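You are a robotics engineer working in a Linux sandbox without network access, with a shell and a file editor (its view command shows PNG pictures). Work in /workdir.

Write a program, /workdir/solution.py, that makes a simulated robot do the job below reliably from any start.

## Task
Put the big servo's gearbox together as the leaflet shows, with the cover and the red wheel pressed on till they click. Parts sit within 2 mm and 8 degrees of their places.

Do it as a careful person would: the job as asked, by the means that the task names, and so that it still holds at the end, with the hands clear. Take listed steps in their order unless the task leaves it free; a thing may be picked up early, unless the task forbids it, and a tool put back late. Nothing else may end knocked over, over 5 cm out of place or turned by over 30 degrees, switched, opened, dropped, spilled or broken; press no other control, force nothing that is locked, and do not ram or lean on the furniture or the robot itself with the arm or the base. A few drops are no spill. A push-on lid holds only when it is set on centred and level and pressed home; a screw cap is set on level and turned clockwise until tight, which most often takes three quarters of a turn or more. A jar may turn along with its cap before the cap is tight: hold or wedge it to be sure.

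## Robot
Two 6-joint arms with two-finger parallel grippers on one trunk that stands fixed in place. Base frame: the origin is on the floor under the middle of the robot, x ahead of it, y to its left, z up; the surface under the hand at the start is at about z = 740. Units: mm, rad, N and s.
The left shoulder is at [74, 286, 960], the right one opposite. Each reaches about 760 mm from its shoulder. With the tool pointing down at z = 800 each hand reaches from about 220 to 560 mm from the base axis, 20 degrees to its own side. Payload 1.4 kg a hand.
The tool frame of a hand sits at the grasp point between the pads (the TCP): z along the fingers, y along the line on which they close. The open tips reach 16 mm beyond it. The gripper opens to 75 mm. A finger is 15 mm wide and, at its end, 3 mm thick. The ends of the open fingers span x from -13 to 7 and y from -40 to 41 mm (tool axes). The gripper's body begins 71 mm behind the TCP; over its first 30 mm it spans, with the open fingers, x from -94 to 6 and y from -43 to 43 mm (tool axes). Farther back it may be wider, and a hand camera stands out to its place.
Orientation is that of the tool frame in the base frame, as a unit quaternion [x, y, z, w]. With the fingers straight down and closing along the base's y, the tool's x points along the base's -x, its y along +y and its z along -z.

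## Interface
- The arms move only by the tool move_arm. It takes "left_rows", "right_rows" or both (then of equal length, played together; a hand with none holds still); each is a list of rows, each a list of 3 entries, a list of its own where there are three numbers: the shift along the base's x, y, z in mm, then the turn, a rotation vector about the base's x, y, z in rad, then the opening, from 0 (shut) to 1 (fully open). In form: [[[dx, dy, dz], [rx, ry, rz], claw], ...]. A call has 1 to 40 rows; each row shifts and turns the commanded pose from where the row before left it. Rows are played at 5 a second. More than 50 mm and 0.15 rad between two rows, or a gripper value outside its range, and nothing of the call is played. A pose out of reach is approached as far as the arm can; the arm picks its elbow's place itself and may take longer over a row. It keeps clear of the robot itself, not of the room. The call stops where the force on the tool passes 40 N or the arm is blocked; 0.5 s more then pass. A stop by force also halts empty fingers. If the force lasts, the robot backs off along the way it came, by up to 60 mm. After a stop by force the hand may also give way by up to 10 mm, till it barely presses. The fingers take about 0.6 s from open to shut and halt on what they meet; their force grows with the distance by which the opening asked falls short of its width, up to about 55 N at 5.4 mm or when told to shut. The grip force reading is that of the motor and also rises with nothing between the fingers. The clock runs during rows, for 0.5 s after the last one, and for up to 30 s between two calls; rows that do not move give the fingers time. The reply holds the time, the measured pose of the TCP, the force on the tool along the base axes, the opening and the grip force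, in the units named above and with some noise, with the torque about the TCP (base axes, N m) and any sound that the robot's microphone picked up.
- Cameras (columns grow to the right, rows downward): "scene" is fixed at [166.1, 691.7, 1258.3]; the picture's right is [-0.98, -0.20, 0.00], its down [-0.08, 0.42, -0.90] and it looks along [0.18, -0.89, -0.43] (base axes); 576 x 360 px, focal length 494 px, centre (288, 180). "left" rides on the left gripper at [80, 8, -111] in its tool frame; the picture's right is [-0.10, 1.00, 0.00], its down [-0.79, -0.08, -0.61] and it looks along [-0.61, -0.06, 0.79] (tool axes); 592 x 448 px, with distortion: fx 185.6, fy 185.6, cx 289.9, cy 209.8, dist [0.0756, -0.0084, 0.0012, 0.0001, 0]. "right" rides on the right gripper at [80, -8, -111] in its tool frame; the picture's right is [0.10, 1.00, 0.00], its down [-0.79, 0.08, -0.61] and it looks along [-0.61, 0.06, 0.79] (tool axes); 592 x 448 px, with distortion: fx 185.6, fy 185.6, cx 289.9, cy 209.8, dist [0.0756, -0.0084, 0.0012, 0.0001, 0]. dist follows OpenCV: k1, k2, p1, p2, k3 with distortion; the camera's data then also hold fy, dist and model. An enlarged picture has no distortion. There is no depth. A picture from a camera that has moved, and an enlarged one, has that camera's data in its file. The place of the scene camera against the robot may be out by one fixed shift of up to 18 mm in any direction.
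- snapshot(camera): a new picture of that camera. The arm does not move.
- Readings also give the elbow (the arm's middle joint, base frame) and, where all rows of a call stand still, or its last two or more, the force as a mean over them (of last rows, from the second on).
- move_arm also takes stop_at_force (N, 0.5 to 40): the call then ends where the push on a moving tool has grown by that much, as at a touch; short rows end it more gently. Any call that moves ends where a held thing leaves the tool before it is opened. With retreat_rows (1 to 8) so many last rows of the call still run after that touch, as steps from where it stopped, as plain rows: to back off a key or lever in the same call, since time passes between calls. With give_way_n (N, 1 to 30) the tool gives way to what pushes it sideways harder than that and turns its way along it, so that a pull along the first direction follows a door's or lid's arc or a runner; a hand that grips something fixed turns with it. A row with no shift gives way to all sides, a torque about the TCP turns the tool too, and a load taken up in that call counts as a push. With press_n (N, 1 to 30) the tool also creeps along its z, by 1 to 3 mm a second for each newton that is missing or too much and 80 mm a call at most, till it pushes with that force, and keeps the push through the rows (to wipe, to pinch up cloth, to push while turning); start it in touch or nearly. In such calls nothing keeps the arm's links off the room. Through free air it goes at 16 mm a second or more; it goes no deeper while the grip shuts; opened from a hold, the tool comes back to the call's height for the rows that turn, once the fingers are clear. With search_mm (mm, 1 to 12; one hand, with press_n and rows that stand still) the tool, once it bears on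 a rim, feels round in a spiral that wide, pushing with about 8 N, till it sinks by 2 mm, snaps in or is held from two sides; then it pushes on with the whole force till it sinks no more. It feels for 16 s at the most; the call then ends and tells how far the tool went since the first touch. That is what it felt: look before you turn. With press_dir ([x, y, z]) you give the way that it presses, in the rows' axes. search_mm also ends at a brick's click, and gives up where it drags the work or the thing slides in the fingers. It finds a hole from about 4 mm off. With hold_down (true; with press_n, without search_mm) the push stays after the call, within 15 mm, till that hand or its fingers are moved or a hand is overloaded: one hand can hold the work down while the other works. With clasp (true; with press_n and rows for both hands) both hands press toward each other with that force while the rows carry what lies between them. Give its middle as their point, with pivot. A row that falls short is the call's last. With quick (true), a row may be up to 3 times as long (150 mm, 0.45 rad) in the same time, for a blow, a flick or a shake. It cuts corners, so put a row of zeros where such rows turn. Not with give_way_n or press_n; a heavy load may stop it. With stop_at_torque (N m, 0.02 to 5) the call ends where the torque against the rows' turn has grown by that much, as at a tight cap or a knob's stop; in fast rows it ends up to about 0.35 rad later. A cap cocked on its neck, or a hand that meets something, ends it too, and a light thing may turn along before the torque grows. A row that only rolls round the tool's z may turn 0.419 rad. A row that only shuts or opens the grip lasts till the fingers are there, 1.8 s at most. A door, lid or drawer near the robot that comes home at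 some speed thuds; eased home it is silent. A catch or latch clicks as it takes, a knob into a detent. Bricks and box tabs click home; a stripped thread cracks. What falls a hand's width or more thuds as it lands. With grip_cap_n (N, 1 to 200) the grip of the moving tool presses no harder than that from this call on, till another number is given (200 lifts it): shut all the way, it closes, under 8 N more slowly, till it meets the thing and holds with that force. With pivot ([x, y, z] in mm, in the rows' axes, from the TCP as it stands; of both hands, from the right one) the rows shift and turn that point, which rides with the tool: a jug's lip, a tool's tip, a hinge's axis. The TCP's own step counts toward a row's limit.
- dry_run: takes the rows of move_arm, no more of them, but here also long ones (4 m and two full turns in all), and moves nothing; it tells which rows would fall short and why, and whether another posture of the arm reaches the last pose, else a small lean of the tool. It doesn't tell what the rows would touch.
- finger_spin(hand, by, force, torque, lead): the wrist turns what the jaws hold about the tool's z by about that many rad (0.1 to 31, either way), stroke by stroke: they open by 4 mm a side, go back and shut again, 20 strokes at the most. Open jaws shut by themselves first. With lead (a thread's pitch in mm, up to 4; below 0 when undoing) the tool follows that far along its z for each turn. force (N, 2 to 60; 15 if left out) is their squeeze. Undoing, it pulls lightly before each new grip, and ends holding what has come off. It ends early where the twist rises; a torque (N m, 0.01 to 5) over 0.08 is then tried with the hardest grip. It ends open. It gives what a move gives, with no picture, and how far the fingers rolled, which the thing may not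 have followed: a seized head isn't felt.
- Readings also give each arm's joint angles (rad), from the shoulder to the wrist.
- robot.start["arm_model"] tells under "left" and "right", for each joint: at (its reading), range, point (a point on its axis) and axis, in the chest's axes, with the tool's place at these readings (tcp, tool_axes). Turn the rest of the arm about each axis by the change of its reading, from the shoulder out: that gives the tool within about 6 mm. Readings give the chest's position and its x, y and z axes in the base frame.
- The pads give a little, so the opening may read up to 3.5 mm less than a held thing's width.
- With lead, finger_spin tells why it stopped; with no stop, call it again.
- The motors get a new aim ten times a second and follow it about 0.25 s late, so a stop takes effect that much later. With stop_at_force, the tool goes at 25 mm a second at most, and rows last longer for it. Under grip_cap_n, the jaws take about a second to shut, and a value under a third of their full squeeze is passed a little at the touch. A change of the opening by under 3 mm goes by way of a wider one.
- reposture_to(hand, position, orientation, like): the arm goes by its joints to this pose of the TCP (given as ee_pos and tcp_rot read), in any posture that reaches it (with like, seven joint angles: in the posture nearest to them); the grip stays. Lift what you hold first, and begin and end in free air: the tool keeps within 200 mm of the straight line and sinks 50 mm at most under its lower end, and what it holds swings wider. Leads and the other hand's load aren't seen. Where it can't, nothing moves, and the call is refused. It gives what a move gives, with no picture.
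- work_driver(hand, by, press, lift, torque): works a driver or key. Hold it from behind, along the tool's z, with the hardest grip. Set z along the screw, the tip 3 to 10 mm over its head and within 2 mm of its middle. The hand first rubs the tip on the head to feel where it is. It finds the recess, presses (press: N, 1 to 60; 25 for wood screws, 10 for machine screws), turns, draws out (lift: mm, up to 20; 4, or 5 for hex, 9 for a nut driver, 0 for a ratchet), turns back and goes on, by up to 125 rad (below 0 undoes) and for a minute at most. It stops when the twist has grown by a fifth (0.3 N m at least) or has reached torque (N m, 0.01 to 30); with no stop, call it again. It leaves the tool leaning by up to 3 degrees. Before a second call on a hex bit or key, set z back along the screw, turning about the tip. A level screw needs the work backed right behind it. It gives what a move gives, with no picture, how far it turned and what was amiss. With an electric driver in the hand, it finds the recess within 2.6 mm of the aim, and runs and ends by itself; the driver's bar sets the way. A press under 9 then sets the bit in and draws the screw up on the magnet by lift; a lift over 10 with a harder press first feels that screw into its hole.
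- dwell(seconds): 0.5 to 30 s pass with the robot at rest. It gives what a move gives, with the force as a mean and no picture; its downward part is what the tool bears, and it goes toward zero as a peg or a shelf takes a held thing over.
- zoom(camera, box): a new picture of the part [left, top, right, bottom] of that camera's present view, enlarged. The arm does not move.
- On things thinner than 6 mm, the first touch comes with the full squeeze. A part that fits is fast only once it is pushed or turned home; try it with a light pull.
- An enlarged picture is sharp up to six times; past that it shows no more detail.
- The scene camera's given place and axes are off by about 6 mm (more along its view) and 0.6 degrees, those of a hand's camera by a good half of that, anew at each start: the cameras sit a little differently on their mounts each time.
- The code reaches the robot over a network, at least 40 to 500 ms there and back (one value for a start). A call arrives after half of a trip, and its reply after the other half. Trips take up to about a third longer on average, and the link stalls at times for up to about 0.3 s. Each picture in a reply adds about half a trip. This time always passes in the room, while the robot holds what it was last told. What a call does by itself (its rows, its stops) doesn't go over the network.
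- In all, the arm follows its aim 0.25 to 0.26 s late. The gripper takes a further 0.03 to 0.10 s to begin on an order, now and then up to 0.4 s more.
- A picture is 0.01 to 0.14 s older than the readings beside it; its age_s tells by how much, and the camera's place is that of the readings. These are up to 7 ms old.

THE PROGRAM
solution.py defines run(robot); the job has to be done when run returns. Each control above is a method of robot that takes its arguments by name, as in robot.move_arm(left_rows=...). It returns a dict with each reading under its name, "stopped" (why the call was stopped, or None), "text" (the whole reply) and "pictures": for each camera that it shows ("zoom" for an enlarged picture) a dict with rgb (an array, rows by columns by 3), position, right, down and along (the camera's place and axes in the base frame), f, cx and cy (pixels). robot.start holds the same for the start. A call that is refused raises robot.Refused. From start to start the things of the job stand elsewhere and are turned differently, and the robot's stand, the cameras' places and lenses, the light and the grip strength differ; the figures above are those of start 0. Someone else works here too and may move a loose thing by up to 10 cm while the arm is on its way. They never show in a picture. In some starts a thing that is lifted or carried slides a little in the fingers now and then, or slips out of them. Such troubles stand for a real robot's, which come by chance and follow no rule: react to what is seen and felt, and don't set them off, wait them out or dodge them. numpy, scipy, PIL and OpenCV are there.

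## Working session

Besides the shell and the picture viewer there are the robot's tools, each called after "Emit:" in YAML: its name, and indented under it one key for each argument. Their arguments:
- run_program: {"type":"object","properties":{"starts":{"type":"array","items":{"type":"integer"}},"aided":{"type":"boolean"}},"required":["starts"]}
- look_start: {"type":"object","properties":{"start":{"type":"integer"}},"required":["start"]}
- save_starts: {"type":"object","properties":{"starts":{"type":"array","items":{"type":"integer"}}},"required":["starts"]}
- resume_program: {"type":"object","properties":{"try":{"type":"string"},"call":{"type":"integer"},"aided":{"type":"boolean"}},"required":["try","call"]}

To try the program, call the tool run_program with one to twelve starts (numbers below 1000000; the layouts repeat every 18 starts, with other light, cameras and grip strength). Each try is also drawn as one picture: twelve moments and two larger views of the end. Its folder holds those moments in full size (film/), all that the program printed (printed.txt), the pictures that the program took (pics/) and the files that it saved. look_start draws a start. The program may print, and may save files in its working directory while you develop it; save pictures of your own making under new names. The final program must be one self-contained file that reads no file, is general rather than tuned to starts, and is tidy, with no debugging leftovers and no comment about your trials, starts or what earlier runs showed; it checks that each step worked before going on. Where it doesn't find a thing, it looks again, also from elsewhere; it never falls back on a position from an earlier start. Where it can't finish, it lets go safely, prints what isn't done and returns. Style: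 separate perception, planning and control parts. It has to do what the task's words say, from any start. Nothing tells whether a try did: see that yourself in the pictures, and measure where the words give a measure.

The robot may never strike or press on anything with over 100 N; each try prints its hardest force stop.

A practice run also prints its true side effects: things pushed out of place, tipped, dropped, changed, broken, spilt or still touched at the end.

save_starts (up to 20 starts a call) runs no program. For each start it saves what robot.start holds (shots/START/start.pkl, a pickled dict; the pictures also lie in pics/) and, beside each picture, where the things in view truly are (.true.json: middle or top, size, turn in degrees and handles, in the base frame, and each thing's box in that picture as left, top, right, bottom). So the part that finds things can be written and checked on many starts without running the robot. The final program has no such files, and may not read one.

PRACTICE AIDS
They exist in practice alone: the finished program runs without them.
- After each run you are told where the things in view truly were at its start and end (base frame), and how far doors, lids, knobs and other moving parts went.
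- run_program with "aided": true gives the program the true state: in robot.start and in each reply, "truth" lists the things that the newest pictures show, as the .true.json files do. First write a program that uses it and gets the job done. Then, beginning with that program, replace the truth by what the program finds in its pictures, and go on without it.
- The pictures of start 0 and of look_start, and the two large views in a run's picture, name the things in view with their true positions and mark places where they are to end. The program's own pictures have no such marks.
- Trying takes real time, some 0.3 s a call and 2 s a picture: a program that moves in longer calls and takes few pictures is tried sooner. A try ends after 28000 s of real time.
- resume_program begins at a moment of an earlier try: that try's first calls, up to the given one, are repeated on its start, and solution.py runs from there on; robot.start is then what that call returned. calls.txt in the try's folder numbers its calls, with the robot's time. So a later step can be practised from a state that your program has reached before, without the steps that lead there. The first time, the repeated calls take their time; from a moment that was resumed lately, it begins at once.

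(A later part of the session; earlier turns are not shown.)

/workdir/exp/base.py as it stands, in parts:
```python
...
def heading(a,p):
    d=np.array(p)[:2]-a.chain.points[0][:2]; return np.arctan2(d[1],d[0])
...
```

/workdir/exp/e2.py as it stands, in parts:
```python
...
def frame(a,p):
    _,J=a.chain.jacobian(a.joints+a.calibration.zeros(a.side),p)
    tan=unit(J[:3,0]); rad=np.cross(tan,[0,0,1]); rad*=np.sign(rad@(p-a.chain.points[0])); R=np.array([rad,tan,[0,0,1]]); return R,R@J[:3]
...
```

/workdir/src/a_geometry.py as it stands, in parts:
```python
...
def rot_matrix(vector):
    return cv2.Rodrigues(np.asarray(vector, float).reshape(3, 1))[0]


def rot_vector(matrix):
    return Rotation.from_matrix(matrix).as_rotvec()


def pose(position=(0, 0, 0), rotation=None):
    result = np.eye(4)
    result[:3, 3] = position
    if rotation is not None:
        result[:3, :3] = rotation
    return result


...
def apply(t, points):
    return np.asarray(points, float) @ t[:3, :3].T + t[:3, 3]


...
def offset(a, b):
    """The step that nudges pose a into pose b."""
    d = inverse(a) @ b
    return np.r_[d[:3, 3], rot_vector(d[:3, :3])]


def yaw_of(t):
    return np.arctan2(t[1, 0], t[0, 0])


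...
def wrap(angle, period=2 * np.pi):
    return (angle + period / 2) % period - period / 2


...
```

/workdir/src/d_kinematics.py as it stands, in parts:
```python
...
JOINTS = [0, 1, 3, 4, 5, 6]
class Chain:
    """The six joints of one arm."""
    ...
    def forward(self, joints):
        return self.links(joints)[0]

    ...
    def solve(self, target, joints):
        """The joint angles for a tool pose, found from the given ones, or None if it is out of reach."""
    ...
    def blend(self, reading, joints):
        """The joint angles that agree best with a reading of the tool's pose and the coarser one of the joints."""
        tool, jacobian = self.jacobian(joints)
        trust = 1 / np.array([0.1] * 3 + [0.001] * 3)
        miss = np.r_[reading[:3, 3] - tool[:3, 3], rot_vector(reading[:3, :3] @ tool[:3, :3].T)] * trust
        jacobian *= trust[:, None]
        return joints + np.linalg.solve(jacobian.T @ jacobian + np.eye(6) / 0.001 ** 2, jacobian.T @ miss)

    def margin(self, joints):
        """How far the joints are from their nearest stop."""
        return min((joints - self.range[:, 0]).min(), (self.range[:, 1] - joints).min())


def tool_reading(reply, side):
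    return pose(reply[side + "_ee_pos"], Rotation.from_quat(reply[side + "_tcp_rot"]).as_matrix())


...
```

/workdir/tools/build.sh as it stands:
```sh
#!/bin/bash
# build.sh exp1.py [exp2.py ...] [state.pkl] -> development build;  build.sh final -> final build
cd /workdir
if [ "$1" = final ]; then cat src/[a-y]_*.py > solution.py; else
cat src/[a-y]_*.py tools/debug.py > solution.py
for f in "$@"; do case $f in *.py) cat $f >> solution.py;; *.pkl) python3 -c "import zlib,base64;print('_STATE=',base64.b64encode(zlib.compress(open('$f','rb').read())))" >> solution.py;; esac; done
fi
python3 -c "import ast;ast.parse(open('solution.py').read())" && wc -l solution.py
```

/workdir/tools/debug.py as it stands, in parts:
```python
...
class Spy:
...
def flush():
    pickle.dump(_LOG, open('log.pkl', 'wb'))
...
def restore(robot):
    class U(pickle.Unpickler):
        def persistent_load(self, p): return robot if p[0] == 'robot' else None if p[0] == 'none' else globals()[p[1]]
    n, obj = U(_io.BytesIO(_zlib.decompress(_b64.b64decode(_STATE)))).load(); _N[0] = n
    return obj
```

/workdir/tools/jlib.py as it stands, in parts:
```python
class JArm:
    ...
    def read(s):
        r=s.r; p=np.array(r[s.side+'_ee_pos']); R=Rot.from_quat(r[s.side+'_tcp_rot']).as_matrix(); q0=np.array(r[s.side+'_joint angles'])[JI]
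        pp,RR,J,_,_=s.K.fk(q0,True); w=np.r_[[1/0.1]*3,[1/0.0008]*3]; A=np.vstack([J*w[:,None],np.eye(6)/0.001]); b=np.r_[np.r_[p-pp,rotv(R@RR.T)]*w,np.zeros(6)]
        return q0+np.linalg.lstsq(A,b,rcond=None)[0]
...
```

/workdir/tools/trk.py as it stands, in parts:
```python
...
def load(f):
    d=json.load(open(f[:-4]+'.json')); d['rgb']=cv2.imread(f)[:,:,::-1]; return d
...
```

```bash
cd /workdir && head -20 runs/015_start0/printed.txt; python3 - <<'EOF'
exec(open('/workdir/tools/dev.py').read())
L=pickle.load(open('runs/015_start0/log.pkl','rb'))
for e in L[3:6]: print(e['reply']['text']); print({k:v for k,v in e['reply'].items() if k.startswith('right')})
EOF
```

```text
J [[-276.   -86.9 -221.  -184.   107.4  -28.5]
 [ 322.6  -73.5 -186.9 -155.6 -126.9   33.5]
 [   0.  -404.5 -207.5   40.1   -2.5    0.7]] [ 0.7  0.8  1.2  1.1  1.6 -0. ] [ 0.2  3.2  8.1 -0.7 -0.  -2.5]
ramp 3 u0 -0.23996848780871716 
 [  4.   8.  12.  16.  20.  24.  28.  32.  28.  24.  20.  16.  12.   8.   4.   0.  -4.  -8. -12. -16. -20. -24. -28. -32. -28. -24. -20. -16. -12.  -8.  -4.   0.] 
 [ -0.4  -0.6   2.7   2.8   3.   16.2  18.9  19.7  20.4  20.6  19.8  18.6  16.7  16.8  16.9  14.7  12.8   8.2  -6.   -5.7  -6.5 -16.9 -17.8 -18.  -19.1 -19.2 -18.1 -18.1 -16.4 -16.6 -17.9  -9.3] 
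 other [ 0.4 -1.6 -3.8 -9.3 -0.6  0.6]
ramp 2 u0 -12.040279141020127 
 [  4.   8.  12.  16.  20.  24.  28.  32.  28.  24.  20.  16.  12.   8.   4.   0.  -4.  -8. -12. -16. -20. -24. -28. -32. -28. -24. -20. -16. -12.  -8.  -4.   0.] 
 [  0.2   0.1   0.2   5.5   5.7   7.4   7.4  12.4  12.8  12.9  12.4  10.6  10.4  10.8  10.4  10.6   5.5  -6.3  -6.9  -6.6 -17.3 -18.5 -18.4 -29.7 -29.6 -29.5 -29.  -29.1 -28.8 -25.6 -25.5 -20.1] 
 other [ -0.7  -1.3 -20.1   3.5   0.5  -0.7]
ramp 1 u0 -0.08883060476949645 
 [  8.  16.  24.  32.  40.  48.  56.  48.  40.  32.  24.  16.   8.   0.  -8. -16. -24. -32. -40. -48. -56. -48. -40. -32. -24. -16.  -8.   0.] 
 [  0.1   0.7   1.3   1.4  11.5  20.7  22.2  22.5  22.1  21.7  21.3  20.7  20.2  20.3  19.6  19.   10.3  -2.7  -3.7 -14.7 -15.5 -27.1 -26.8 -26.5 -26.3 -26.1 -26.5 -25.7] 
 other [  1.3 -25.7  -3.8   3.7   0.4   0.7]
ramp 4 u0 -0.5059981548971582 
 [  4.   8.  12.  16.  20.  24.  28.  24.  20.  16.  12.   8.   4.   0.  -4.  -8. -12. -16. -20. -24. -28. -24. -20. -16. -12.  -8.  -4.   0.] 
 [  0.1   1.5   1.6   4.3   9.1  10.9  13.9  14.1  14.   14.   11.9  11.8  12.3  10.4   8.4   6.8   4.2   0.3  -6.6 -10.4 -14.3 -14.4 -14.4 -14.3 -12.  -12.  -12.  -10.3] 
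 other [ -1.9  -1.1 -16.1   9.3 -10.3   0.1]
ramp 5 u0 3.095606892421311 
time: 241.6
left_ee_pos: [263.8, 387.4, 987.1]
left_tcp_rot: [-0.25, 0.968, -0.033, -0.004]
left_wrist_force: [-1.0, 0.3, 0.7]
left_ft_torque: [0.0, 0.0, 0.02]
left_grip_width: 75.0
left_grasp_force: 0.1
left_joint angles: [-0.463, -0.007, 0.0, 1.81, 1.36, 1.506, 0.042]
left_elbow: [76.1, 306.7, 1224.6]
right_ee_pos: [382.5, -24.4, 846.3]
right_tcp_rot: [-0.345, 0.939, 0.011, 0.003]
right_wrist_force: [-1.1, -0.1, 0.1]
right_ft_torque: [0.04, -0.04, 0.05]
right_grip_width: 24.0
right_grasp_force: 0.1
right_joint angles: [0.702, 0.843, 0.0, 1.161, 1.124, 1.553, -0.002]
right_elbow: [226.3, -162.1, 1135.4]
right joints allow a turn about the tool's z of: [2.094, -2.094]
chest position: [-0.1, 0.2, 959.9]
chest axes: [[1.0, 0.0, 0.0], [0.0, 1.0, 0.0], [0.0, 0.0, 1.0]]
{'right_ee_pos': [382.5, -24.4, 846.3], 'right_tcp_rot': [-0.345, 0.939, 0.011, 0.003], 'right_wrist_force': [-1.1, -0.1, 0.1], 'right_ft_torque': [0.04, -0.04, 0.05], 'right_grip_width': 24.0, 'right_grasp_force': 0.1, 'right_joint angles': [0.702, 0.843, 0.0, 1.161, 1.124, 1.553, -0.002], 'right_elbow': [226.3, -162.1, 1135.4], "right joints allow a turn about the tool's z of": [2.094, -2.094]}
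time: 242.8
left_ee_pos: [263.8, 387.4, 987.1]
left_tcp_rot: [-0.25, 0.968, -0.033, -0.004]
left_wrist_force: [0.3, -0.8, 0.4]
left_ft_torque: [0.01, 0.0, 0.02]
left_grip_width: 75.0
left_grasp_force: 0.1
left_joint angles: [-0.463, -0.007, 0.0, 1.81, 1.36, 1.506, 0.042]
left_elbow: [76.1, 306.7, 1224.6]
right_ee_pos: [382.5, -24.5, 846.3]
right_tcp_rot: [-0.345, 0.939, 0.011, 0.003]
right_wrist_force: [0.1, -0.5, -0.2]
right_ft_torque: [0.02, -0.02, 0.0]
right_grip_width: 24.0
right_grasp_force: 0.1
right_joint angles: [0.702, 0.843, 0.0, 1.161, 1.124, 1.553, -0.003]
right_elbow: [226.3, -162.1, 1135.4]
right joints allow a turn about the tool's z of: [2.094, -2.094]
chest position: [-0.1, 0.2, 959.9]
chest axes: [[1.0, 0.0, 0.0], [0.0, 1.0, 0.0], [0.0, 0.0, 1.0]]
{'right_ee_pos': [382.5, -24.5, 846.3], 'right_tcp_rot': [-0.345, 0.939, 0.011, 0.003], 'right_wrist_force': [0.1, -0.5, -0.2], 'right_ft_torque': [0.02, -0.02, 0.0], 'right_grip_width': 24.0, 'right_grasp_force': 0.1, 'right_joint angles': [0.702, 0.843, 0.0, 1.161, 1.124, 1.553, -0.003], 'right_elbow': [226.3, -162.1, 1135.4], "right joints allow a turn about the tool's z of": [2.094, -2.094]}
time: 243.8
left_ee_pos: [263.8, 387.4, 987.1]
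left_tcp_rot: [-0.25, 0.968, -0.033, -0.004]
left_wrist_force: [0.1, 0.5, -0.4]
left_ft_torque: [0.0, -0.02, 0.01]
left_grip_width: 75.0
left_grasp_force: 0.0
left_joint angles: [-0.463, -0.007, 0.0, 1.81, 1.36, 1.506, 0.042]
left_elbow: [76.1, 306.7, 1224.6]
right_ee_pos: [382.4, -24.3, 846.5]
right_tcp_rot: [-0.345, 0.939, 0.011, 0.003]
right_wrist_force: [0.2, 0.2, 0.0]
right_ft_torque: [0.0, -0.03, -0.03]
right_grip_width: 24.0
right_grasp_force: 0.1
right_joint angles: [0.702, 0.843, 0.0, 1.161, 1.124, 1.553, -0.003]
right_elbow: [226.3, -162.1, 1135.4]
right joints allow a turn about the tool's z of: [2.094, -2.094]
chest position: [-0.1, 0.2, 959.9]
chest axes: [[1.0, 0.0, 0.0], [0.0, 1.0, 0.0], [0.0, 0.0, 1.0]]
{'right_ee_pos': [382.4, -24.3, 846.5], 'right_tcp_rot': [-0.345, 0.939, 0.011, 0.003], 'right_wrist_force': [0.2, 0.2, 0.0], 'right_ft_torque': [0.0, -0.03, -0.03], 'right_grip_width': 24.0, 'right_grasp_force': 0.1, 'right_joint angles': [0.702, 0.843, 0.0, 1.161, 1.124, 1.553, -0.003], 'right_elbow': [226.3, -162.1, 1135.4], "right joints allow a turn about the tool's z of": [2.094, -2.094]}
```

```bash
cd /workdir && cat > tools/cog.py <<'EOF'
exec(open('/workdir/tools/dev.py').read())
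start=pickle.load(open('shots/0/start.pkl','rb'))
ch=Chain(start,'right'); Q=[]
for r in sys.argv[1:]:
    L=pickle.load(open(glob.glob(f'runs/{r}*')[0]+'/log.pkl','rb')); q=[]
    for e in L:
        if e['kind']=='move_arm' and 'right_rows' in e['kw']:
            rp=e['reply']; q.append(ch.blend(tool_reading(rp,'right'),np.array(rp['right_joint angles'])[JOINTS]))
    Q+=q
Q=np.array(Q)
for j in range(6):
    q=Q[:,j]; keep=np.r_[True,np.abs(np.diff(q))>0.005]; q=q[keep]
    k=np.arange(150,3000,0.25); s=np.abs(np.exp(1j*np.outer(k,q)).mean(1)); i=np.argsort(-s)[:1]
    print(j,len(q),k[i],2*np.pi/k[i]*1e3,s[i])
np.set_printoptions(precision=1)
print((Q[-81:-58]-Q[-81])*1e3)
EOF
python3 tools/cog.py 012 013 014 015
```

```text
0 24 [1047.75] [6.] [0.51]
1 75 [781.25] [8.04] [0.28]
2 81 [2904.75] [2.16] [0.26]
3 104 [1808.] [3.48] [0.23]
4 24 [150.] [41.89] [0.48]
5 27 [426.25] [14.74] [0.38]
[[  0.    0.    0.    0.    0.    0. ]
 [  1.2   8.8  -0.1   1.4   1.5   1.5]
 [ -8.7  -0.   -5.9  -4.5  -3.7  -3.9]
 [ -0.4  -1.8   7.1  -0.7  -1.9  -2.1]
 [  5.9   9.   -9.1  -2.1   1.3   1.7]
 [  0.2  -0.2  -1.3  -1.6   0.4   2.9]
 [ -2.8   3.3  -1.6   3.2  -4.8   2.4]
 [  4.2   3.3  -3.3  -1.8   4.    2.1]
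 [  4.8   6.8  -3.3  -4.5  -1.1   3. ]
 [ -0.5   4.   -6.7   1.9   1.2   2.5]
 [ -0.3  -7.1   9.5  -7.    1.    0.8]
 [  4.    3.9   2.8  -9.8   0.4   4.6]
 [  2.    4.3  -8.7  -0.5  -3.    4.5]
 [  5.8   4.3   7.6  -9.9   3.5  -2.2]
 [ -2.5   2.   34.  -25.7  -3.6   4.4]
 [  0.4   3.2  34.9 -30.5   5.4   1.1]
 [  1.6   3.1  27.3 -27.1   5.3   6.4]
 [  1.8   1.   26.5 -27.9   1.3   0.9]
 [ -8.7   0.4  28.3 -24.4   3.1   0. ]
 [  3.7  -6.   35.6 -25.2   4.6   3.3]
 [  1.6  -1.   38.4 -38.4  -0.8  -2.4]
 [  4.4  33.6  10.8 -10.4  13.9  14.7]
 [  4.8  33.6  10.7 -10.7  13.   14. ]]
```

```bash
cd /workdir && cat > tools/an2.py <<'EOF'
exec(open('/workdir/tools/dev.py').read())
start=pickle.load(open('shots/0/start.pkl','rb'))
ch=Chain(start,'right')
L=pickle.load(open(glob.glob(f'runs/015*')[0]+'/log.pkl','rb')); np.set_printoptions(precision=1)
P=None
for i,e in enumerate(L):
    rp=e['reply']; T=tool_reading(rp,'right'); q=ch.blend(T,np.array(rp['right_joint angles'])[JOINTS])
    if P is None: P=T.copy(); q0=q; T0=T
    else:
        for s,r,g in e['kw']['right_rows']: P=pose(P[:3,3]+s,rot_matrix(r)@P[:3,:3])
    aim=ch.solve(P,q)
    if int(sys.argv[1])<=i<int(sys.argv[2]): print(i,len(e['kw']['right_rows']),'aim',(aim-q0)*1e3,'q',(q-q0)*1e3,'cmd',P[:3,3]-T0[:3,3],'pos',T[:3,3]-T0[:3,3],'F',rp['right_wrist_force'],rp['time'])
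EOF
python3 tools/an2.py 94 180
```

```text
94 1 aim [-1.8 -0.6 -1.3  1.5 -0.2 -0.4] q [ -2.1 -29.7  -3.8   2.    0.2   1.3] cmd [ 0.6 -0.5  0.6] pos [ 3.5  1.8 13. ] F [-1.5, -2.0, -0.1] 352.7
95 19 aim [-1.4  0.8 -1.2  1.4 -0.4  0.5] q [ -0.   -0.6  13.2 -10.   -0.3   4.7] cmd [ 0.3 -0.4 -0. ] pos [-1.2 -0.7 -2.9] F [0.1, 0.2, 0.2] 357.4
96 1 aim [-1.4  0.8 -1.2  1.4  3.6  0.6] q [ -1.2  -1.   13.6 -10.7  -0.2   5.4] cmd [ 0.7 -0.9 -0. ] pos [-0.8 -1.  -2.8] F [0.2, 0.5, -0.1] 358.6
97 1 aim [-1.4  0.8 -1.2  1.4  7.6  0.6] q [-0.4 -0.6 13.2 -9.   1.2  5.8] cmd [ 1.1 -1.4 -0.1] pos [-1.1 -1.1 -2.8] F [-1.0, -1.4, -1.2] 359.7
98 1 aim [-1.4  0.8 -1.2  1.4 11.6  0.6] q [-2.4 -0.1 11.8 -7.2  1.3  4.3] cmd [ 1.5 -2.  -0.1] pos [-0.6 -1.9 -2.7] F [-1.7, -0.6, -1.1] 360.8
99 1 aim [-1.4  0.8 -1.2  1.4 15.6  0.7] q [-1.3 -0.1  2.8 -1.8  4.   4.8] cmd [ 2.  -2.5 -0.1] pos [ 0.4 -1.  -0.6] F [-1.7, -2.4, -0.5] 361.9
100 1 aim [-1.4  0.8 -1.2  1.4 19.6  0.7] q [-1.9 -0.3  1.2 -1.7  8.8  4.6] cmd [ 2.4 -3.  -0.1] pos [ 1.4 -1.5 -0.2] F [-0.7, -0.4, -0.4] 363.0
101 1 aim [-1.4  0.8 -1.2  1.4 23.6  0.8] q [-1.2 -0.3  0.7 -1.6 10.6  4.9] cmd [ 2.8 -3.5 -0.1] pos [ 1.5 -1.4 -0.1] F [-1.0, -0.3, -1.2] 364.1
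102 1 aim [-1.4  0.8 -1.2  1.4 27.6  0.8] q [-0.5 -0.5  0.7 -1.9 13.7  5.7] cmd [ 3.3 -4.  -0. ] pos [ 1.7 -1.5  0. ] F [-0.6, -0.2, -0.6] 365.2
103 1 aim [-1.4  0.8 -1.2  1.4 23.6  0.8] q [-0.2 -0.6  0.8 -1.8 13.8  4.6] cmd [ 2.8 -3.5 -0.1] pos [ 1.6 -1.5  0. ] F [-0.9, -1.2, -0.7] 366.3
104 1 aim [-1.4  0.9 -1.2  1.5 19.6  0.7] q [-1.  -0.9  1.  -1.5 13.7  5. ] cmd [ 2.4 -3.  -0.1] pos [ 1.7 -1.8  0.1] F [-1.7, -1.3, -1.0] 367.4
105 1 aim [-1.4  0.8 -1.2  1.4 15.6  0.7] q [-1.1 -0.4 -0.3 -0.3 13.7  4.9] cmd [ 2.  -2.5 -0.1] pos [ 1.8 -1.8  0.2] F [-1.8, -2.0, -1.0] 368.6
106 1 aim [-1.4  0.8 -1.2  1.4 11.6  0.6] q [-1.8 -0.1 -0.3 -2.1 11.6  4.6] cmd [ 1.5 -2.  -0.1] pos [ 2.1 -1.5  0. ] F [0.0, 0.1, 0.1] 369.8
107 1 aim [-1.4  0.8 -1.2  1.4  7.6  0.6] q [-1.7 -0.  -0.5 -2.2 11.6  4.7] cmd [ 1.1 -1.4 -0.1] pos [ 2.1 -1.4  0. ] F [0.8, 0.1, -0.3] 370.9
108 1 aim [-1.4  0.8 -1.1  1.4  3.6  0.6] q [ 0.4 -0.3 -0.5 -2.7 12.1  4.9] cmd [ 0.7 -0.9 -0. ] pos [ 1.7 -0.7  0.1] F [0.4, -0.6, -0.4] 372.0
109 1 aim [-1.4  0.8 -1.1  1.4 -0.4  0.5] q [-1.7 -0.2 -0.5 -2.3 10.2  4.6] cmd [ 0.3 -0.4 -0. ] pos [ 2.  -1.2  0.1] F [-0.6, -0.5, -0.2] 373.1
110 1 aim [-1.4  0.8 -1.2  1.4 -4.4  0.5] q [-1.4 -0.5 -0.5 -2.4  8.1  4.8] cmd [-0.2  0.1 -0. ] pos [ 1.7 -0.8  0.2] F [-1.1, -1.2, 0.0] 374.2
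111 1 aim [-1.4  0.8 -1.2  1.4 -8.4  0.4] q [-0.8 -1.  -0.9 -2.3  6.5  5.6] cmd [-0.6  0.6 -0. ] pos [ 1.5 -0.3  0.5] F [-0.5, -0.2, -0.5] 375.5
112 1 aim [ -1.4   0.8  -1.2   1.4 -12.4   0.4] q [-2.  -1.1 -0.7 -2.4  3.9  4.5] cmd [-1.   1.1  0. ] pos [ 1.5 -0.4  0.5] F [-0.7, -1.2, 0.3] 376.7
113 1 aim [ -1.4   0.8  -1.2   1.4 -16.4   0.3] q [-1.6 -1.6 -0.9 -2.8  0.   5.2] cmd [-1.5  1.6  0. ] pos [1.2 0.4 0.7] F [-0.4, 0.4, 1.0] 377.9
114 1 aim [ -1.4   0.8  -1.2   1.4 -20.4   0.3] q [-2.3 -1.9 -0.4 -2.4 -6.9  4.4] cmd [-1.9  2.1  0.1] pos [0.5 0.9 0.8] F [-1.2, -0.1, -0.1] 379.0
115 1 aim [ -1.4   0.8  -1.2   1.4 -24.4   0.3] q [ -2.7  -0.8  -2.3  -1.5 -10.7   5.2] cmd [-2.3  2.6  0.1] pos [0.3 1.4 0.8] F [-1.0, -1.1, 0.0] 380.0
116 1 aim [ -1.4   0.8  -1.2   1.4 -28.4   0.2] q [ -1.5  -0.7  -1.9  -2.8 -14.6   5. ] cmd [-2.7  3.1  0.1] pos [-0.3  2.4  0.6] F [-0.1, 0.1, 0.0] 381.2
117 1 aim [ -1.4   0.8  -1.2   1.4 -24.4   0.3] q [ -2.3  -0.7  -1.9  -2.8 -14.7   5.5] cmd [-2.3  2.6  0.1] pos [-0.1  2.2  0.6] F [0.2, -0.2, -1.0] 382.3
118 1 aim [ -1.4   0.8  -1.1   1.4 -20.4   0.3] q [ -1.9  -1.2  -1.4  -2.2 -14.6   4.7] cmd [-1.9  2.1  0.1] pos [-0.4  2.1  0.7] F [-1.6, -1.2, -0.1] 383.4
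119 1 aim [ -1.4   0.8  -1.2   1.4 -16.4   0.3] q [ -2.8  -1.2  -1.8  -2.3 -14.5   5.1] cmd [-1.5  1.6  0. ] pos [0.  1.9 0.8] F [-0.9, -0.7, -0.4] 384.6
120 1 aim [ -1.4   0.8  -1.2   1.4 -12.4   0.4] q [ -0.4  -1.3  -2.3  -2.9 -12.2   5.6] cmd [-1.   1.1  0. ] pos [-0.2  2.6  0.9] F [0.1, 0.1, 0.1] 385.8
121 1 aim [-1.4  0.8 -1.2  1.4 -8.4  0.4] q [ -3.   -1.9  -2.3  -2.4 -12.2   5. ] cmd [-0.6  0.6 -0. ] pos [0.5 1.7 1.2] F [-1.5, 0.0, -0.4] 386.9
122 1 aim [-1.4  0.8 -1.2  1.4 -4.4  0.5] q [ -3.   -1.9  -2.3  -2.4 -12.2   5. ] cmd [-0.2  0.1 -0. ] pos [0.5 1.7 1.2] F [-0.1, -0.2, -0.8] 388.0
123 1 aim [-1.4  0.8 -1.2  1.4 -0.4  0.5] q [ -1.9  -1.7  -2.9  -0.6 -10.6   4.8] cmd [ 0.3 -0.4 -0. ] pos [0.2 1.7 1.3] F [-0.6, -1.0, -1.2] 389.2
124 19 aim [-2.7  0.3 -7.4  5.4 -0.5 -0.6] q [ -3.7  -1.2 -11.3   9.4  -1.7   0.4] cmd [ 1.3 -0.3  1.6] pos [ 1.7 -0.2  3.2] F [-0.2, 0.9, 0.8] 393.9
125 1 aim [-2.7  0.4 -7.4  5.4 -0.6  3.4] q [ -2.8  -1.  -11.4   9.9  -2.4  -0.2] cmd [ 1.2 -0.2  1.6] pos [1.3 0.  3.2] F [-0.4, -0.4, -0.4] 395.1
126 1 aim [-2.7  0.4 -7.4  5.4 -0.6  7.4] q [ -2.2  -0.6 -12.4  10.9  -0.4   1.1] cmd [ 1.1 -0.   1.6] pos [1.3 0.  3.3] F [-0.7, -2.1, -0.5] 396.2
127 1 aim [-2.7  0.4 -7.4  5.4 -0.7 11.3] q [ -3.4  -0.8 -12.5  10.1  -1.5   2.8] cmd [1.  0.1 1.6] pos [1.7 0.  3.3] F [1.2, 0.3, -0.2] 397.3
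128 1 aim [-2.8  0.4 -7.4  5.4 -0.7 15.3] q [ -4.2  -1.  -12.4   9.4  -2.1   3.4] cmd [0.9 0.3 1.6] pos [ 1.9 -0.1  3.3] F [0.9, 0.5, 0.0] 398.4
129 1 aim [-2.8  0.4 -7.5  5.4 -0.8 19.3] q [ -2.9  -0.8 -12.5  10.1  -0.5   7.5] cmd [0.8 0.4 1.6] pos [1.5 0.2 3.3] F [-0.4, 0.3, 0.1] 399.6
130 1 aim [-2.8  0.4 -7.4  5.4 -0.8 23.3] q [ -4.3  -1.4 -11.9   8.6  -2.1  11. ] cmd [0.6 0.5 1.6] pos [1.8 0.2 3.4] F [0.1, 0.6, 0.3] 400.7
131 1 aim [-2.8  0.4 -7.5  5.4 -0.9 27.3] q [ -2.6  -1.2 -12.9  10.2  -0.5  16.5] cmd [0.5 0.7 1.6] pos [1.3 0.7 3.6] F [-1.1, 0.4, -0.5] 401.8
132 1 aim [-2.8  0.4 -7.4  5.4 -0.8 23.3] q [ -2.4  -1.1 -13.1  10.1  -0.4  17.6] cmd [0.6 0.5 1.6] pos [1.3 0.8 3.6] F [-1.2, -0.1, 0.4] 402.9
133 1 aim [-2.8  0.4 -7.4  5.4 -0.8 19.3] q [ -3.5  -1.4 -13.2   9.4  -2.2  16.1] cmd [0.8 0.4 1.6] pos [1.6 0.8 3.7] F [-0.2, 0.5, 0.6] 404.0
134 1 aim [-2.8  0.4 -7.4  5.4 -0.7 15.3] q [ -2.6  -1.6 -12.9   9.6  -2.1  16.6] cmd [0.9 0.3 1.6] pos [1.2 1.  3.7] F [-0.5, -0.5, 0.2] 405.2
135 1 aim [-2.7  0.3 -7.4  5.4 -0.7 11.3] q [ -1.6  -1.5 -13.    9.6  -1.   17. ] cmd [1.  0.1 1.6] pos [1.1 1.2 3.7] F [-0.7, -0.2, 0.3] 406.5
136 1 aim [-2.7  0.3 -7.4  5.4 -0.7  7.3] q [ -1.6  -1.7 -13.    9.7  -1.   17. ] cmd [ 1.1 -0.   1.6] pos [1.1 1.2 3.8] F [0.0, -0.2, -0.1] 407.6
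137 1 aim [-2.7  0.3 -7.4  5.4 -0.6  3.4] q [ -1.3  -1.8 -12.9   9.8  -1.   14.9] cmd [ 1.2 -0.2  1.6] pos [1.  1.2 3.8] F [0.5, 0.4, -0.3] 408.7
138 1 aim [-2.7  0.3 -7.4  5.4 -0.6 -0.6] q [ -1.4  -1.9 -13.1   9.8  -1.   14.8] cmd [ 1.3 -0.3  1.6] pos [1.1 1.2 3.9] F [-0.5, 0.3, 0.2] 409.9
139 1 aim [-2.7  0.4 -7.4  5.4 -0.5 -4.6] q [ -1.5  -2.  -12.8  10.   -1.   12.8] cmd [ 1.4 -0.4  1.6] pos [1.1 1.  3.9] F [-2.3, -1.6, -0.2] 411.0
140 1 aim [-2.7  0.3 -7.4  5.4 -0.5 -8.6] q [ -1.   -1.6 -13.5  10.4   0.1  10.3] cmd [ 1.5 -0.6  1.6] pos [1.2 1.  3.9] F [-1.6, -1.3, -0.6] 412.1
141 1 aim [ -2.6   0.3  -7.4   5.4  -0.4 -12.6] q [ -1.1  -1.8 -13.7  10.4   0.1  10.3] cmd [ 1.6 -0.7  1.6] pos [1.3 1.  4. ] F [-0.4, -1.6, 0.2] 413.2
142 1 aim [ -2.6   0.3  -7.4   5.4  -0.4 -16.6] q [ -1.4  -1.7 -13.9  10.3  -0.2   6.3] cmd [ 1.8 -0.8  1.6] pos [1.5 0.9 4. ] F [-1.3, 0.2, 0.4] 414.4
143 1 aim [ -2.6   0.3  -7.3   5.4  -0.4 -20.5] q [ -1.   -1.8 -14.    9.7   0.1   0.8] cmd [ 1.9 -1.   1.6] pos [1.7 0.9 4. ] F [-0.5, -0.6, 0.2] 415.6
144 1 aim [ -2.6   0.3  -7.3   5.4  -0.3 -24.5] q [ -1.8  -1.7 -14.2   9.6  -0.1  -4.2] cmd [ 2.  -1.1  1.6] pos [2.1 0.6 4. ] F [0.1, 0.1, 0.5] 416.7
145 1 aim [ -2.6   0.3  -7.3   5.4  -0.3 -28.5] q [ -0.9  -1.6 -14.4   9.5   0.3  -8.6] cmd [ 2.1 -1.2  1.6] pos [2.1 0.7 4. ] F [0.5, -0.5, -0.2] 417.8
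146 1 aim [ -2.6   0.3  -7.3   5.4  -0.3 -24.5] q [ -0.9  -1.6 -14.4   9.5   0.1  -9.5] cmd [ 2.  -1.1  1.6] pos [2.1 0.7 4. ] F [-0.8, -0.8, 0.4] 418.9
147 1 aim [ -2.6   0.3  -7.3   5.4  -0.3 -20.5] q [ -0.9  -1.6 -14.4   9.5   0.1  -9.5] cmd [ 1.9 -1.   1.6] pos [2.1 0.7 4. ] F [0.2, -0.5, 0.0] 420.1
148 1 aim [ -2.6   0.3  -7.3   5.4  -0.4 -16.5] q [ -1.3  -1.8 -14.3   9.7   0.4  -8.8] cmd [ 1.8 -0.8  1.6] pos [2.2 0.5 4.1] F [-0.4, 0.0, -0.2] 421.2
149 1 aim [ -2.6   0.3  -7.3   5.4  -0.4 -12.6] q [ -1.1  -1.8 -14.4   9.6   0.4  -8.7] cmd [ 1.6 -0.7  1.6] pos [2.2 0.6 4.1] F [0.3, -0.1, -0.3] 422.3
150 1 aim [-2.7  0.4 -7.4  5.4 -0.5 -8.6] q [ -0.3  -1.9 -14.7   9.6   0.1  -8.2] cmd [ 1.5 -0.6  1.6] pos [2.  1.  4.2] F [-0.6, -0.3, 0.5] 423.4
151 1 aim [-2.7  0.4 -7.4  5.4 -0.5 -4.6] q [ -0.5  -2.2 -14.3   9.   -0.4  -8.4] cmd [ 1.4 -0.4  1.6] pos [2.  1.  4.2] F [0.4, 0.0, -0.2] 424.7
152 1 aim [-2.7  0.3 -7.4  5.4 -0.5 -0.6] q [ -0.9  -2.5 -13.8   8.1  -0.3  -8.6] cmd [ 1.3 -0.3  1.6] pos [2.2 0.9 4.2] F [0.2, 1.3, -1.3] 425.8
153 19 aim [-2.1  0.4 -1.7 -0.2  0.   0.4] q [-1.1 -1.7  0.  -4.6 -1.6  1.7] cmd [ 1.  -0.3  0.2] pos [1.1 0.7 0.5] F [0.0, -1.0, 0.0] 430.5
154 8 aim [-1.7  0.   0.2  0.1 -1.6  1.5] q [ -9.5 -30.8 -16.5  11.6 -13.4  -9.4] cmd [ 0.2 -0.4 -0. ] pos [ 5.4  1.6 16.5] F [0.5, -0.8, 0.6] 433.0
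155 8 aim [ 1.8  3.3 -3.9 -3.9 -1.8  0.5] q [ -8.3 -22.  -16.7  13.  -11.9  -8. ] cmd [ 0.6  2.  -0.7] pos [ 4.3  1.1 13. ] F [-1.8, -1.8, -0.5] 435.5
156 8 aim [-9.1 -0.3 -5.4 -2.4 -1.6 -0.6] q [-18.2 -30.8 -22.4   7.1 -17.1 -13.4] cmd [ 4.  -1.4  1.2] pos [ 9.6  0.8 17.7] F [0.7, 0.7, 1.1] 438.1
157 8 aim [-0.9  3.6 -2.1  3.9 -2.   1.4] q [ -9.9 -32.5  -9.4  10.9 -15.3 -11.6] cmd [-0.6 -0.4 -0.8] pos [ 4.1  0.6 15.7] F [-0.8, -0.7, 0.9] 440.6
158 8 aim [ 0.6  0.7 -3.9 -2.9 -1.3  1.1] q [ -3.6 -21.7 -25.6   9.6 -12.1  -7.7] cmd [1.  1.6 0.4] pos [ 5.5  4.8 14.7] F [0.0, 0.3, 0.6] 443.2
159 8 aim [-5.2 -0.3 -2.1  1.4  0.7  1.5] q [ -9.3 -30.9 -17.9  10.1 -13.   -6.5] cmd [ 1.7 -1.5  0.6] pos [ 5.9  2.2 16.8] F [-0.9, -1.1, 0.7] 446.0
160 8 aim [-4.1  0.   0.7  4.2 -3.8  4.9] q [-12.3 -27.4 -18.1  14.9 -18.2  -7. ] cmd [-0.3 -1.4  0. ] pos [ 5.1  1.  15.6] F [0.8, 0.2, 0.9] 448.5
161 10 aim [ 1.9  2.8 -1.  -1.1  4.3  6.3] q [ -5.3 -27.5 -19.8   9.9  -9.4  -7.3] cmd [-0.1  0.4 -1. ] pos [ 5.4  3.2 15.8] F [-0.1, -0.3, 0.7] 451.4
162 10 aim [ 3.3  4.4 -0.8 -3.8 -0.   2.4] q [ -4.7 -23.9 -19.8   7.1 -14.5  -6.4] cmd [-0.5  1.6 -1.8] pos [ 4.9  4.3 14.3] F [0.5, -0.1, 1.3] 454.3
163 10 aim [-6.   1.6 -0.4  1.9 -3.5 -1.6] q [-10.  -26.8 -23.2  13.5 -12.2  -6.9] cmd [ 0.9 -1.9 -0.5] pos [ 6.4  2.  16.4] F [0.7, 0.4, 0.2] 457.2
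164 10 aim [-3.4 -3.1  3.5 -1.7  1.  -0.4] q [ -9.8 -37.9  -7.1   4.6 -12.4  -8.6] cmd [ 0.9 -1.4  0.5] pos [ 5.4  1.2 17.1] F [0.3, -0.5, 1.7] 460.1
165 10 aim [ 2.6  4.5  0.  -6.7  0.2  2.5] q [ -5.5 -26.8 -13.8   1.8 -13.   -4.9] cmd [ 0.1  1.6 -2.1] pos [ 5.1  3.8 14. ] F [-0.7, -0.5, 0.3] 463.0
166 10 aim [ 0.9 -1.4  3.7 -4.1 -2.   3.2] q [ -7.5 -26.4 -25.2  11.2 -16.4  -5. ] cmd [-0.5  0.7 -0.4] pos [ 6.   4.1 16.6] F [0.9, -0.2, 0.8] 465.9
167 10 aim [-2.   6.5 -1.3 -2.1 -1.1 -2.9] q [ -3.7 -26.5  -9.    1.8  -9.9 -11.7] cmd [ 0.6 -0.5 -2.5] pos [ 4.1  2.9 12.8] F [0.2, -0.4, 1.0] 468.9
168 6 aim [-6.   2.3  0.   3.7 -2.3  5.4] q [-12.  -28.8  17.5 -14.  -17.   -5. ] cmd [ 0.4 -2.2 -0.8] pos [ 2.8 -0.9  7.5] F [-2.8, -2.7, -0.6] 471.1
169 6 aim [-3.   5.2 -3.1 -2.3  0.7  3.5] q [ -9.1 -27.5  18.3 -18.9  -8.   -8.4] cmd [ 1.5 -0.4 -1.6] pos [ 3.7 -0.7  6.6] F [-3.9, -2.3, -0.6] 473.3
170 6 aim [-1.6 -1.4 -5.7 -4.3  1.5  3.4] q [ -7.9 -27.6  10.7 -15.5  -8.1  -3. ] cmd [2.7 1.2 1.6] pos [4.2 0.7 8.4] F [-3.7, -2.7, 0.3] 475.4
171 6 aim [-2.6 -2.8  0.9 -4.  -2.1  2.2] q [ -7.7 -29.7  10.  -16.3 -12.1  -8.6] cmd [1.2 0.2 0.8] pos [4.4 1.5 9.4] F [-2.0, -2.5, -0.2] 477.5
172 6 aim [-8.9  1.5 -3.4  0.1 -0.2  1. ] q [-18.2 -30.3  11.8 -12.8 -10.3  -9.4] cmd [ 3.  -2.3  0.1] pos [ 6.5 -3.   9.4] F [-3.0, -2.6, -0.1] 479.7
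173 6 aim [-0.  -1.8  2.6  2.   2.5  3.9] q [ -5.8 -36.8  19.1 -13.6  -8.8  -6.1] cmd [-0.6 -0.8  0.3] pos [ 2.2  0.2 10.4] F [-2.2, -1.4, -1.3] 481.8
174 6 aim [ 0.3  3.  -1.6 -4.4 -0.3 -1.9] q [ -7.9 -31.8  21.8 -26.7 -14.2 -11.9] cmd [ 0.8  0.8 -1.1] pos [3.8 1.2 7.4] F [-3.3, -3.1, 0.0] 483.9
175 19 aim [-2.8  0.6 -1.5  1.2  0.5  0.8] q [-5.1  2.8 -5.7  1.3  0.5  5.3] cmd [ 0.9 -0.9  0.1] pos [ 2.1 -0.9  0.1] F [0.1, 0.9, -0.3] 488.7
176 2 aim [-2.8  0.6 -1.5  2.7  0.5  0.8] q [-4.7  2.9 -5.9  0.9 -0.4  4.6] cmd [ 0.6 -1.1  0.2] pos [ 2.  -0.6  0.1] F [1.6, 1.4, -0.1] 490.1
177 2 aim [-2.8  0.6 -1.5  2.4  0.5  0.8] q [-4.4  2.7 -5.9  1.3  0.3  5.7] cmd [ 0.7 -1.1  0.2] pos [ 1.9 -0.6  0.2] F [-0.3, 1.1, -0.7] 491.4
178 2 aim [-2.8  0.6 -1.5  2.8  0.5  0.8] q [-2.6  2.8 -6.   2.7  2.1  6.6] cmd [ 0.6 -1.1  0.2] pos [ 1.3 -0.4  0.2] F [-0.9, -1.0, 0.1] 492.6
179 2 aim [-2.8  0.6 -1.5  4.2  0.5  0.8] q [-4.2  2.3 -5.6  1.3  0.2  5.8] cmd [ 0.3 -1.4  0.2] pos [ 1.8 -0.5  0.3] F [0.0, 0.6, -0.9] 493.9
```

```bash
cd /workdir && cp src/f_arm.py exp/f_arm_old.txt && cat > src/f_arm.py <<'EOF'


# ======================================================================================
# Control: one arm with its gripper
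# ======================================================================================

FULL_OPENING = 75.0
DOWN = np.diag([-1.0, 1.0, -1.0])
WAIST, SHOULDER, ELBOW, WRIST_PITCH, WRIST_YAW, WRIST_ROLL = range(6)


def hand_pose(position, yaw, pitch=0.0):
    """Fingers down, with the wrist on the side that yaw points to. pitch swings the tips toward the camera."""
    return pose(position, rot_matrix([0, 0, yaw]) @ rot_matrix([0, pitch, 0]) @ DOWN)


class Unreachable(Exception):
    pass


class Arm:
    """Moves an arm in the calibrated frame.

    Each joint is a spring between its aim and its angle, held by friction. trail has, for either
    direction, how far the aim is ahead of a sliding joint; it is learnt as the arm moves.
    """

    STIFFNESS = 1000.0 * np.array([80, 80, 80, 10, 10, 10])
    FRICTION = np.array([0.005, 0.030, 0.017, 0.012, 0.012, 0.013])

    def __init__(self, robot, side, calibration):
        self.robot, self.side, self.calibration = robot, side, calibration
        self.chain = calibration.chains[side]
        self.aim = self.chain.home.copy()
        self.trail = np.array([-self.FRICTION, self.FRICTION])
        self.opening = FULL_OPENING
        self.note(robot.start)

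    def note(self, reply):
        rough = np.array(reply[self.side + "_joint angles"])[JOINTS]
        self.joints = self.chain.blend(tool_reading(reply, self.side), rough)
        self.width = reply[self.side + "_grip_width"]
        self.force = np.array(reply.get(self.side + "_mean force", reply[self.side + "_wrist_force"]), float)
        self.reply = reply

    @property
    def tool(self):
        return self.calibration.tool(self.side, self.joints)

    @property
    def camera(self):
        return self.calibration.camera(self.side, self.joints)

    def jacobian(self, point):
        return self.chain.jacobian(self.joints + self.calibration.zeros(self.side), point)[1]

    def lead(self, direction):
        """How far the aim has to be ahead of joints that slide in the given direction (-1 to 1 each)."""
        return self.trail.mean(0) + np.asarray(direction) * (self.trail[1] - self.trail[0]) / 2

    def joints_for(self, target, near=None):
        """The joint readings at which the tool is at target, or None."""
        zeros = self.calibration.zeros(self.side)
        if near is None:
            near = self.natural(target)
        joints = self.chain.solve(target, near + zeros)
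        return None if joints is None or self.chain.margin(joints - zeros) < 0.04 else joints - zeros

    def natural(self, target):
        """Elbow-up joint angles that face target, with the wrist turned to its yaw."""
        reach = target[:3, 3] - self.chain.points[0]
        home = self.chain.tool[:3, 3] - self.chain.points[0]
        swing = wrap(np.arctan2(reach[1], reach[0]) - np.arctan2(home[1], home[0]))
        roll = yaw_of(target) - yaw_of(self.chain.tool) - swing
        joints = np.array([self.chain.home[0] + swing * np.sign(self.chain.axes[0, 2]), 0.7, 1.4, 1.0, np.pi / 2, 0])
        joints[5] = wrap(self.chain.home[5] + roll * np.sign(self.chain.axes[5, 2]))
        return joints

    def goal_for(self, target):
        goal = self.joints_for(target)
        if goal is None:
            raise Unreachable(f"the {self.side} arm cannot reach {target[:3, 3].round()}")
        return goal

    def play(self, path, opening=None, **options):
        """Commands the joint angles of path, one row each, or more where a row would be too long."""
        self.opening = self.opening if opening is None else float(np.clip(opening, 0, FULL_OPENING))
        aims = [self.aim]
        for aim in np.clip(path, self.chain.range[:, 0] + 0.002, self.chain.range[:, 1] - 0.002):
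            step = offset(self.chain.forward(aims[-1]), self.chain.forward(aim))
            count = int(max(np.linalg.norm(step[:3]) / 46, np.linalg.norm(step[3:]) / 0.14)) + 1
            aims += list(np.linspace(aims[-1], aim, count + 1)[1:])
        for first in range(0, len(aims) - 1, 40):
            poses = [self.chain.forward(aim) for aim in aims[first:first + 41]]
            rows = [[(b[:3, 3] - a[:3, 3]).tolist(), rot_vector(b[:3, :3] @ a[:3, :3].T).tolist(), self.opening / FULL_OPENING]
                    for a, b in zip(poses, poses[1:])]
            self.note(self.robot.move_arm(**{self.side + "_rows": rows}, **options))
            self.aim = aims[first + len(rows)]
            if self.reply["stopped"]:
                break
        return self.reply

    def line(self, start, goal, step):
        """Joint angles that take the tool along a straight line, easing in and out."""
        a, b = self.chain.forward(start), self.chain.forward(goal)
        shift, sweep = b[:3, 3] - a[:3, 3], np.abs(goal - start)
        count = int(max(np.linalg.norm(shift) / step, sweep[WAIST] / 0.12, np.linalg.norm(offset(a, b)[3:]) / 0.125)) + 3
        speeds = np.minimum(np.minimum(np.arange(count) + 1, np.arange(count, 0, -1)), 3.0)
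        path = []
        for share in np.cumsum(speeds) / speeds.sum():
            near = start + share * (goal - start)
            joints = self.chain.solve(pose(a[:3, 3] + share * shift, self.chain.forward(near)[:3, :3]), near)
            path.append(near if joints is None or self.chain.margin(joints) < 0.02 else joints)
        return path

    def go(self, *targets, opening=None, step=40.0, free=True):
        """Takes the tool through the targets in straight lines, with the aim led ahead by the friction."""
        path, start = [], self.joints
        for target in targets:
            line = self.line(start, self.goal_for(target), step)
            travel = line[-1] - ([start] + line)[len(line) // 2 - 1]
            lead = self.lead(np.sign(travel) * (np.abs(travel) > 0.003))
            path += [joints + lead for joints in [start] + line]
            start = line[-1]
        self.play(path, opening)
        if free and not self.reply["stopped"]:
            for joint in np.flatnonzero(np.abs(travel) > 0.012):
                way = int(travel[joint] > 0)
                change = self.aim[joint] - self.joints[joint] - self.trail[way, joint]
                self.trail[way, joint] += 0.3 * np.clip(change, -0.015, 0.015)

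    def grip(self, opening, rows=5, **options):
        """Moves the fingers while the joints rest in the middle of their friction."""
        return self.play([self.joints + self.lead(0)] * rows, opening, **options)
EOF
cat > exp/e4.py <<'EOF'
VERBOSE=0
def run(robot):
    robot=Spy(robot)
    try:
        C,E,A=restore(robot); np.set_printoptions(precision=1)
        for a in A.values(): a.trail=np.array([-a.FRICTION,a.FRICTION])
        a=A['right']; rng=np.random.default_rng(1)
        for i in range(8):
            p=np.array([350,-150,880])+rng.uniform(-1,1,3)*[70,70,10]; yaw=heading(a,p)+rng.uniform(-1,1); out=[]
            for h,step in ((0,40),(-60,20),(-80,8),(-85,8)):
                T=hand_pose(p+[0,0,h],yaw); a.go(T,step=step); out.append(np.r_[a.tool[:3,3]-T[:3,3],np.degrees(np.linalg.norm(offset(T,a.tool)[3:]))])
            print('go',*out); a.go(hand_pose(p,yaw))
        print(a.trail*1e3)
        p=np.array([350,-130,830]); a.go(hand_pose(p,heading(a,p)),opening=0); I=np.eye(6)
        for j,amps in ((0,(6,9,12,15,20,26)),(1,(36,44,52,60,70,80)),(3,(18,22,26,30,36,44)),(2,(22,28,34,40,46,54)),(5,(18,22,26,32,40,50))):
            for rep in range(2):
                out=[]
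                for amp in list(amps)+[-x for x in amps]:
                    q0=a.joints.copy(); rest=q0+a.lead(0); a.play([rest+I[j]*amp*1e-3,rest]); out.append((a.joints-q0)*1e3)
                out=np.array(out); print('tap',j,amps,out[:,j],'others',np.abs(out).max(0))
        for yaw in (0,1.3):
            p=np.array([350,-130,790]); a.go(hand_pose(p,heading(a,p)+yaw)); a.go(hand_pose([350,-130,755],heading(a,p)+yaw),step=6,free=False); T0=a.tool; q0=a.joints.copy()
            print('touch',T0[:3,3])
            for F in (0,3,6,10,15,20,25,30,15,0):
                J=a.jacobian(apply(a.tool,[-2,0,16])); u=J[:3].T@[0,0,-F]/a.STIFFNESS
                aim=q0+u+a.lead([0,1,0,0,0,0]); a.play([(a.aim+aim)/2,aim]); a.play([aim]*3)
                print('press',F,'F',a.force,'tip',apply(a.tool,[-2,0,16])-apply(T0,[-2,0,16]),'dq',(a.joints-q0)*1e3,'u',u*1e3,a.reply['right_ft_torque'])
            print(a.reply['text'])
            a.go(hand_pose(p,heading(a,p)+yaw))
    finally: flush()
EOF
tools/build.sh exp/base.py exp/e4.py runs/014_start0/state_121.pkl
```

```text
901 solution.py
```

Emit:
resume_program:
  try: "014_start0"
  call: 121
  aided: true

```text
start 0: the program ran to its end; ended at 558 s after 207 calls; force stops 0; side effects: none; picture: runs/016_start0/film.png
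truly, at the start (base frame, mm): nylon gear middle [366.0, -244.0, 746.0], turned -35.0 degrees; output gear middle [247.0, 86.0, 753.0], turned -68.0 degrees; gear cover middle [244.0, -28.0, 751.0], turned 28.0 degrees; servo wheel middle [459.0, -116.0, 745.0], turned -132.0 degrees; new propeller middle [345.0, -350.0, 746.0], turned 0.0 degrees; spinner nut middle [280.0, -415.0, 755.0], turned -90.0 degrees; cracked propeller middle [215.0, -490.0, 746.0], turned -90.0 degrees; leaflet middle [659.0, -6.0, 873.0], turned -103.0 degrees
truly, at the end (base frame, mm): nylon gear middle [385.0, -21.0, 798.0], turned -5.0 degrees; output gear middle [247.0, 86.0, 753.0], turned -68.0 degrees; gear cover middle [244.0, -28.0, 751.0], turned 28.0 degrees; servo wheel middle [459.0, -116.0, 745.0], turned -132.0 degrees; new propeller middle [345.0, -350.0, 746.0], turned 0.0 degrees; spinner nut middle [280.0, -415.0, 755.0], turned -90.0 degrees; leaflet middle [659.0, -6.0, 873.0], turned -103.0 degrees; cracked propeller middle [215.0, -490.0, 746.0], turned -90.0 degrees
0.009]
right_elbow: [228.0, -201.9, 1161.1]
right joints allow a turn about the tool's z of: [2.094, -2.094]
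chest position: [-0.1, 0.2, 959.9]
chest axes: [[1.0, 0.0, 0.0], [0.0, 1.0, 0.0], [0.0, 0.0, 1.0]]
touch [ 349.7 -130.2  756. ]
press 0 F [-1.3 -0.7  2.1] tip [ 0.2 -0.6  0.2] dq [-1.3  0.1 -0.9  2.2  0.5 -1.6] u [0. 0. 0. 0. 0. 0.] [0.0, 0.02, 0.0]
press 3 F [-1.2 -0.4  5.2] tip [ 0.  -0.3 -0.2] dq [-2.5  1.3 -1.6  2.3 -3.4 -2.3] u [  0.   11.8   6.1  -4.7 -11.5  -0. ] [-0.02, -0.03, 0.01]
press 6 F [-1.3 -0.1  7.8] tip [-0.4 -0.1 -0.5] dq [-1.4  1.9 -1.2  1.9 -3.4 -1.7] u [  0.   23.6  12.1  -9.4 -22.6  -0.1] [0.0, 0.0, -0.02]
press 10 F [-1.2 -0.4 11.9] tip [-1.1  0.3 -1.3] dq [-0.4  3.9 -0.9  0.8 -5.5 -0.1] u [  0.   39.2  20.2 -15.9 -37.6  -0.1] [-0.03, 0.01, 0.04]
press 15 F [-1.3 -0.4 16.1] tip [-1.4  0.5 -1.5] dq [ 0.8  5.  -1.4  1.3 -5.1  0.4] u [  0.   58.8  30.1 -24.4 -55.8  -0.3] [-0.07, 0.0, -0.01]
press 20 F [-1.1 -0.  20.6] tip [-1.5  0.2 -2. ] dq [ 0.1  6.2 -1.2  0.7 -5.9  0.1] u [  0.   78.3  40.1 -33.2 -74.6  -0.5] [-0.11, -0.01, -0.02]
press 25 F [-1.   0.2 26.2] tip [-1.7  0.2 -2.8] dq [-0.1  8.3 -0.6 -1.2 -6.7 -1.1] u [  0.   97.8  49.9 -42.  -92.9  -0.7] [-0.11, -0.02, -0.03]
press 30 F [-1.6  0.4 29.2] tip [-4.5 -1.6 -6.2] dq [ 0.  18.   1.8 -1.  -7.9 -0.1] u [   0.   117.4   59.7  -50.7 -111.1   -1. ] [-0.1, -0.08, 0.02]
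press 15 F [-1.5  0.2 17.2] tip [-0.8 -0.3 -1.5] dq [-1.7  6.  -2.9  3.1 -4.6 -1.8] u [  0.   58.1  28.8 -30.1 -55.2  -1.2] [-0.1, -0.01, -0.03]
press 0 F [-1.6 -0.8  3.2] tip [ 0.1 -0.7  0.1] dq [-1.3  2.9 -5.2  7.6  1.1 -1.7] u [0. 0. 0. 0. 0. 0.] [0.0, -0.04, -0.03]
time: 555.9
left_ee_pos: [263.3, 386.9, 986.9]
left_tcp_rot: [-0.247, 0.968, -0.036, -0.007]
left_wrist_force: [0.7, -0.1, 0.2]
left_mean force: [0.19, 0.04, 0.13]
left_ft_torque: [-0.02, 0.01, 0.01]
left_grip_width: 75.0
left_grasp_force: 0.0
left_joint angles: [-0.463, -0.003, 0.0, 1.81, 1.365, 1.503, 0.038]
left_elbow: [79.3, 309.4, 1223.6]
right_ee_pos: [357.6, -117.9, 756.3]
right_tcp_rot: [0.796, -0.605, -0.007, -0.01]
right_wrist_force: [-1.4, -0.8, 2.9]
right_mean force: [-1.6, -0.8, 3.25]
right_ft_torque: [0.0, -0.04, -0.03]
right_grip_width: 0.0
right_grasp_force: 41.7
right_joint angles: [0.658, 0.639, 0.0, 1.936, 0.552, 1.552, -1.185]
right_elbow: [198.3, -193.5, 1172.7]
right joints allow a turn about the tool's z of: [3.316, -0.873]
chest position: [-0.1, 0.2, 959.9]
chest axes: [[1.0, 0.0, 0.0], [0.0, 1.0, 0.0], [0.0, 0.0, 1.0]]
```

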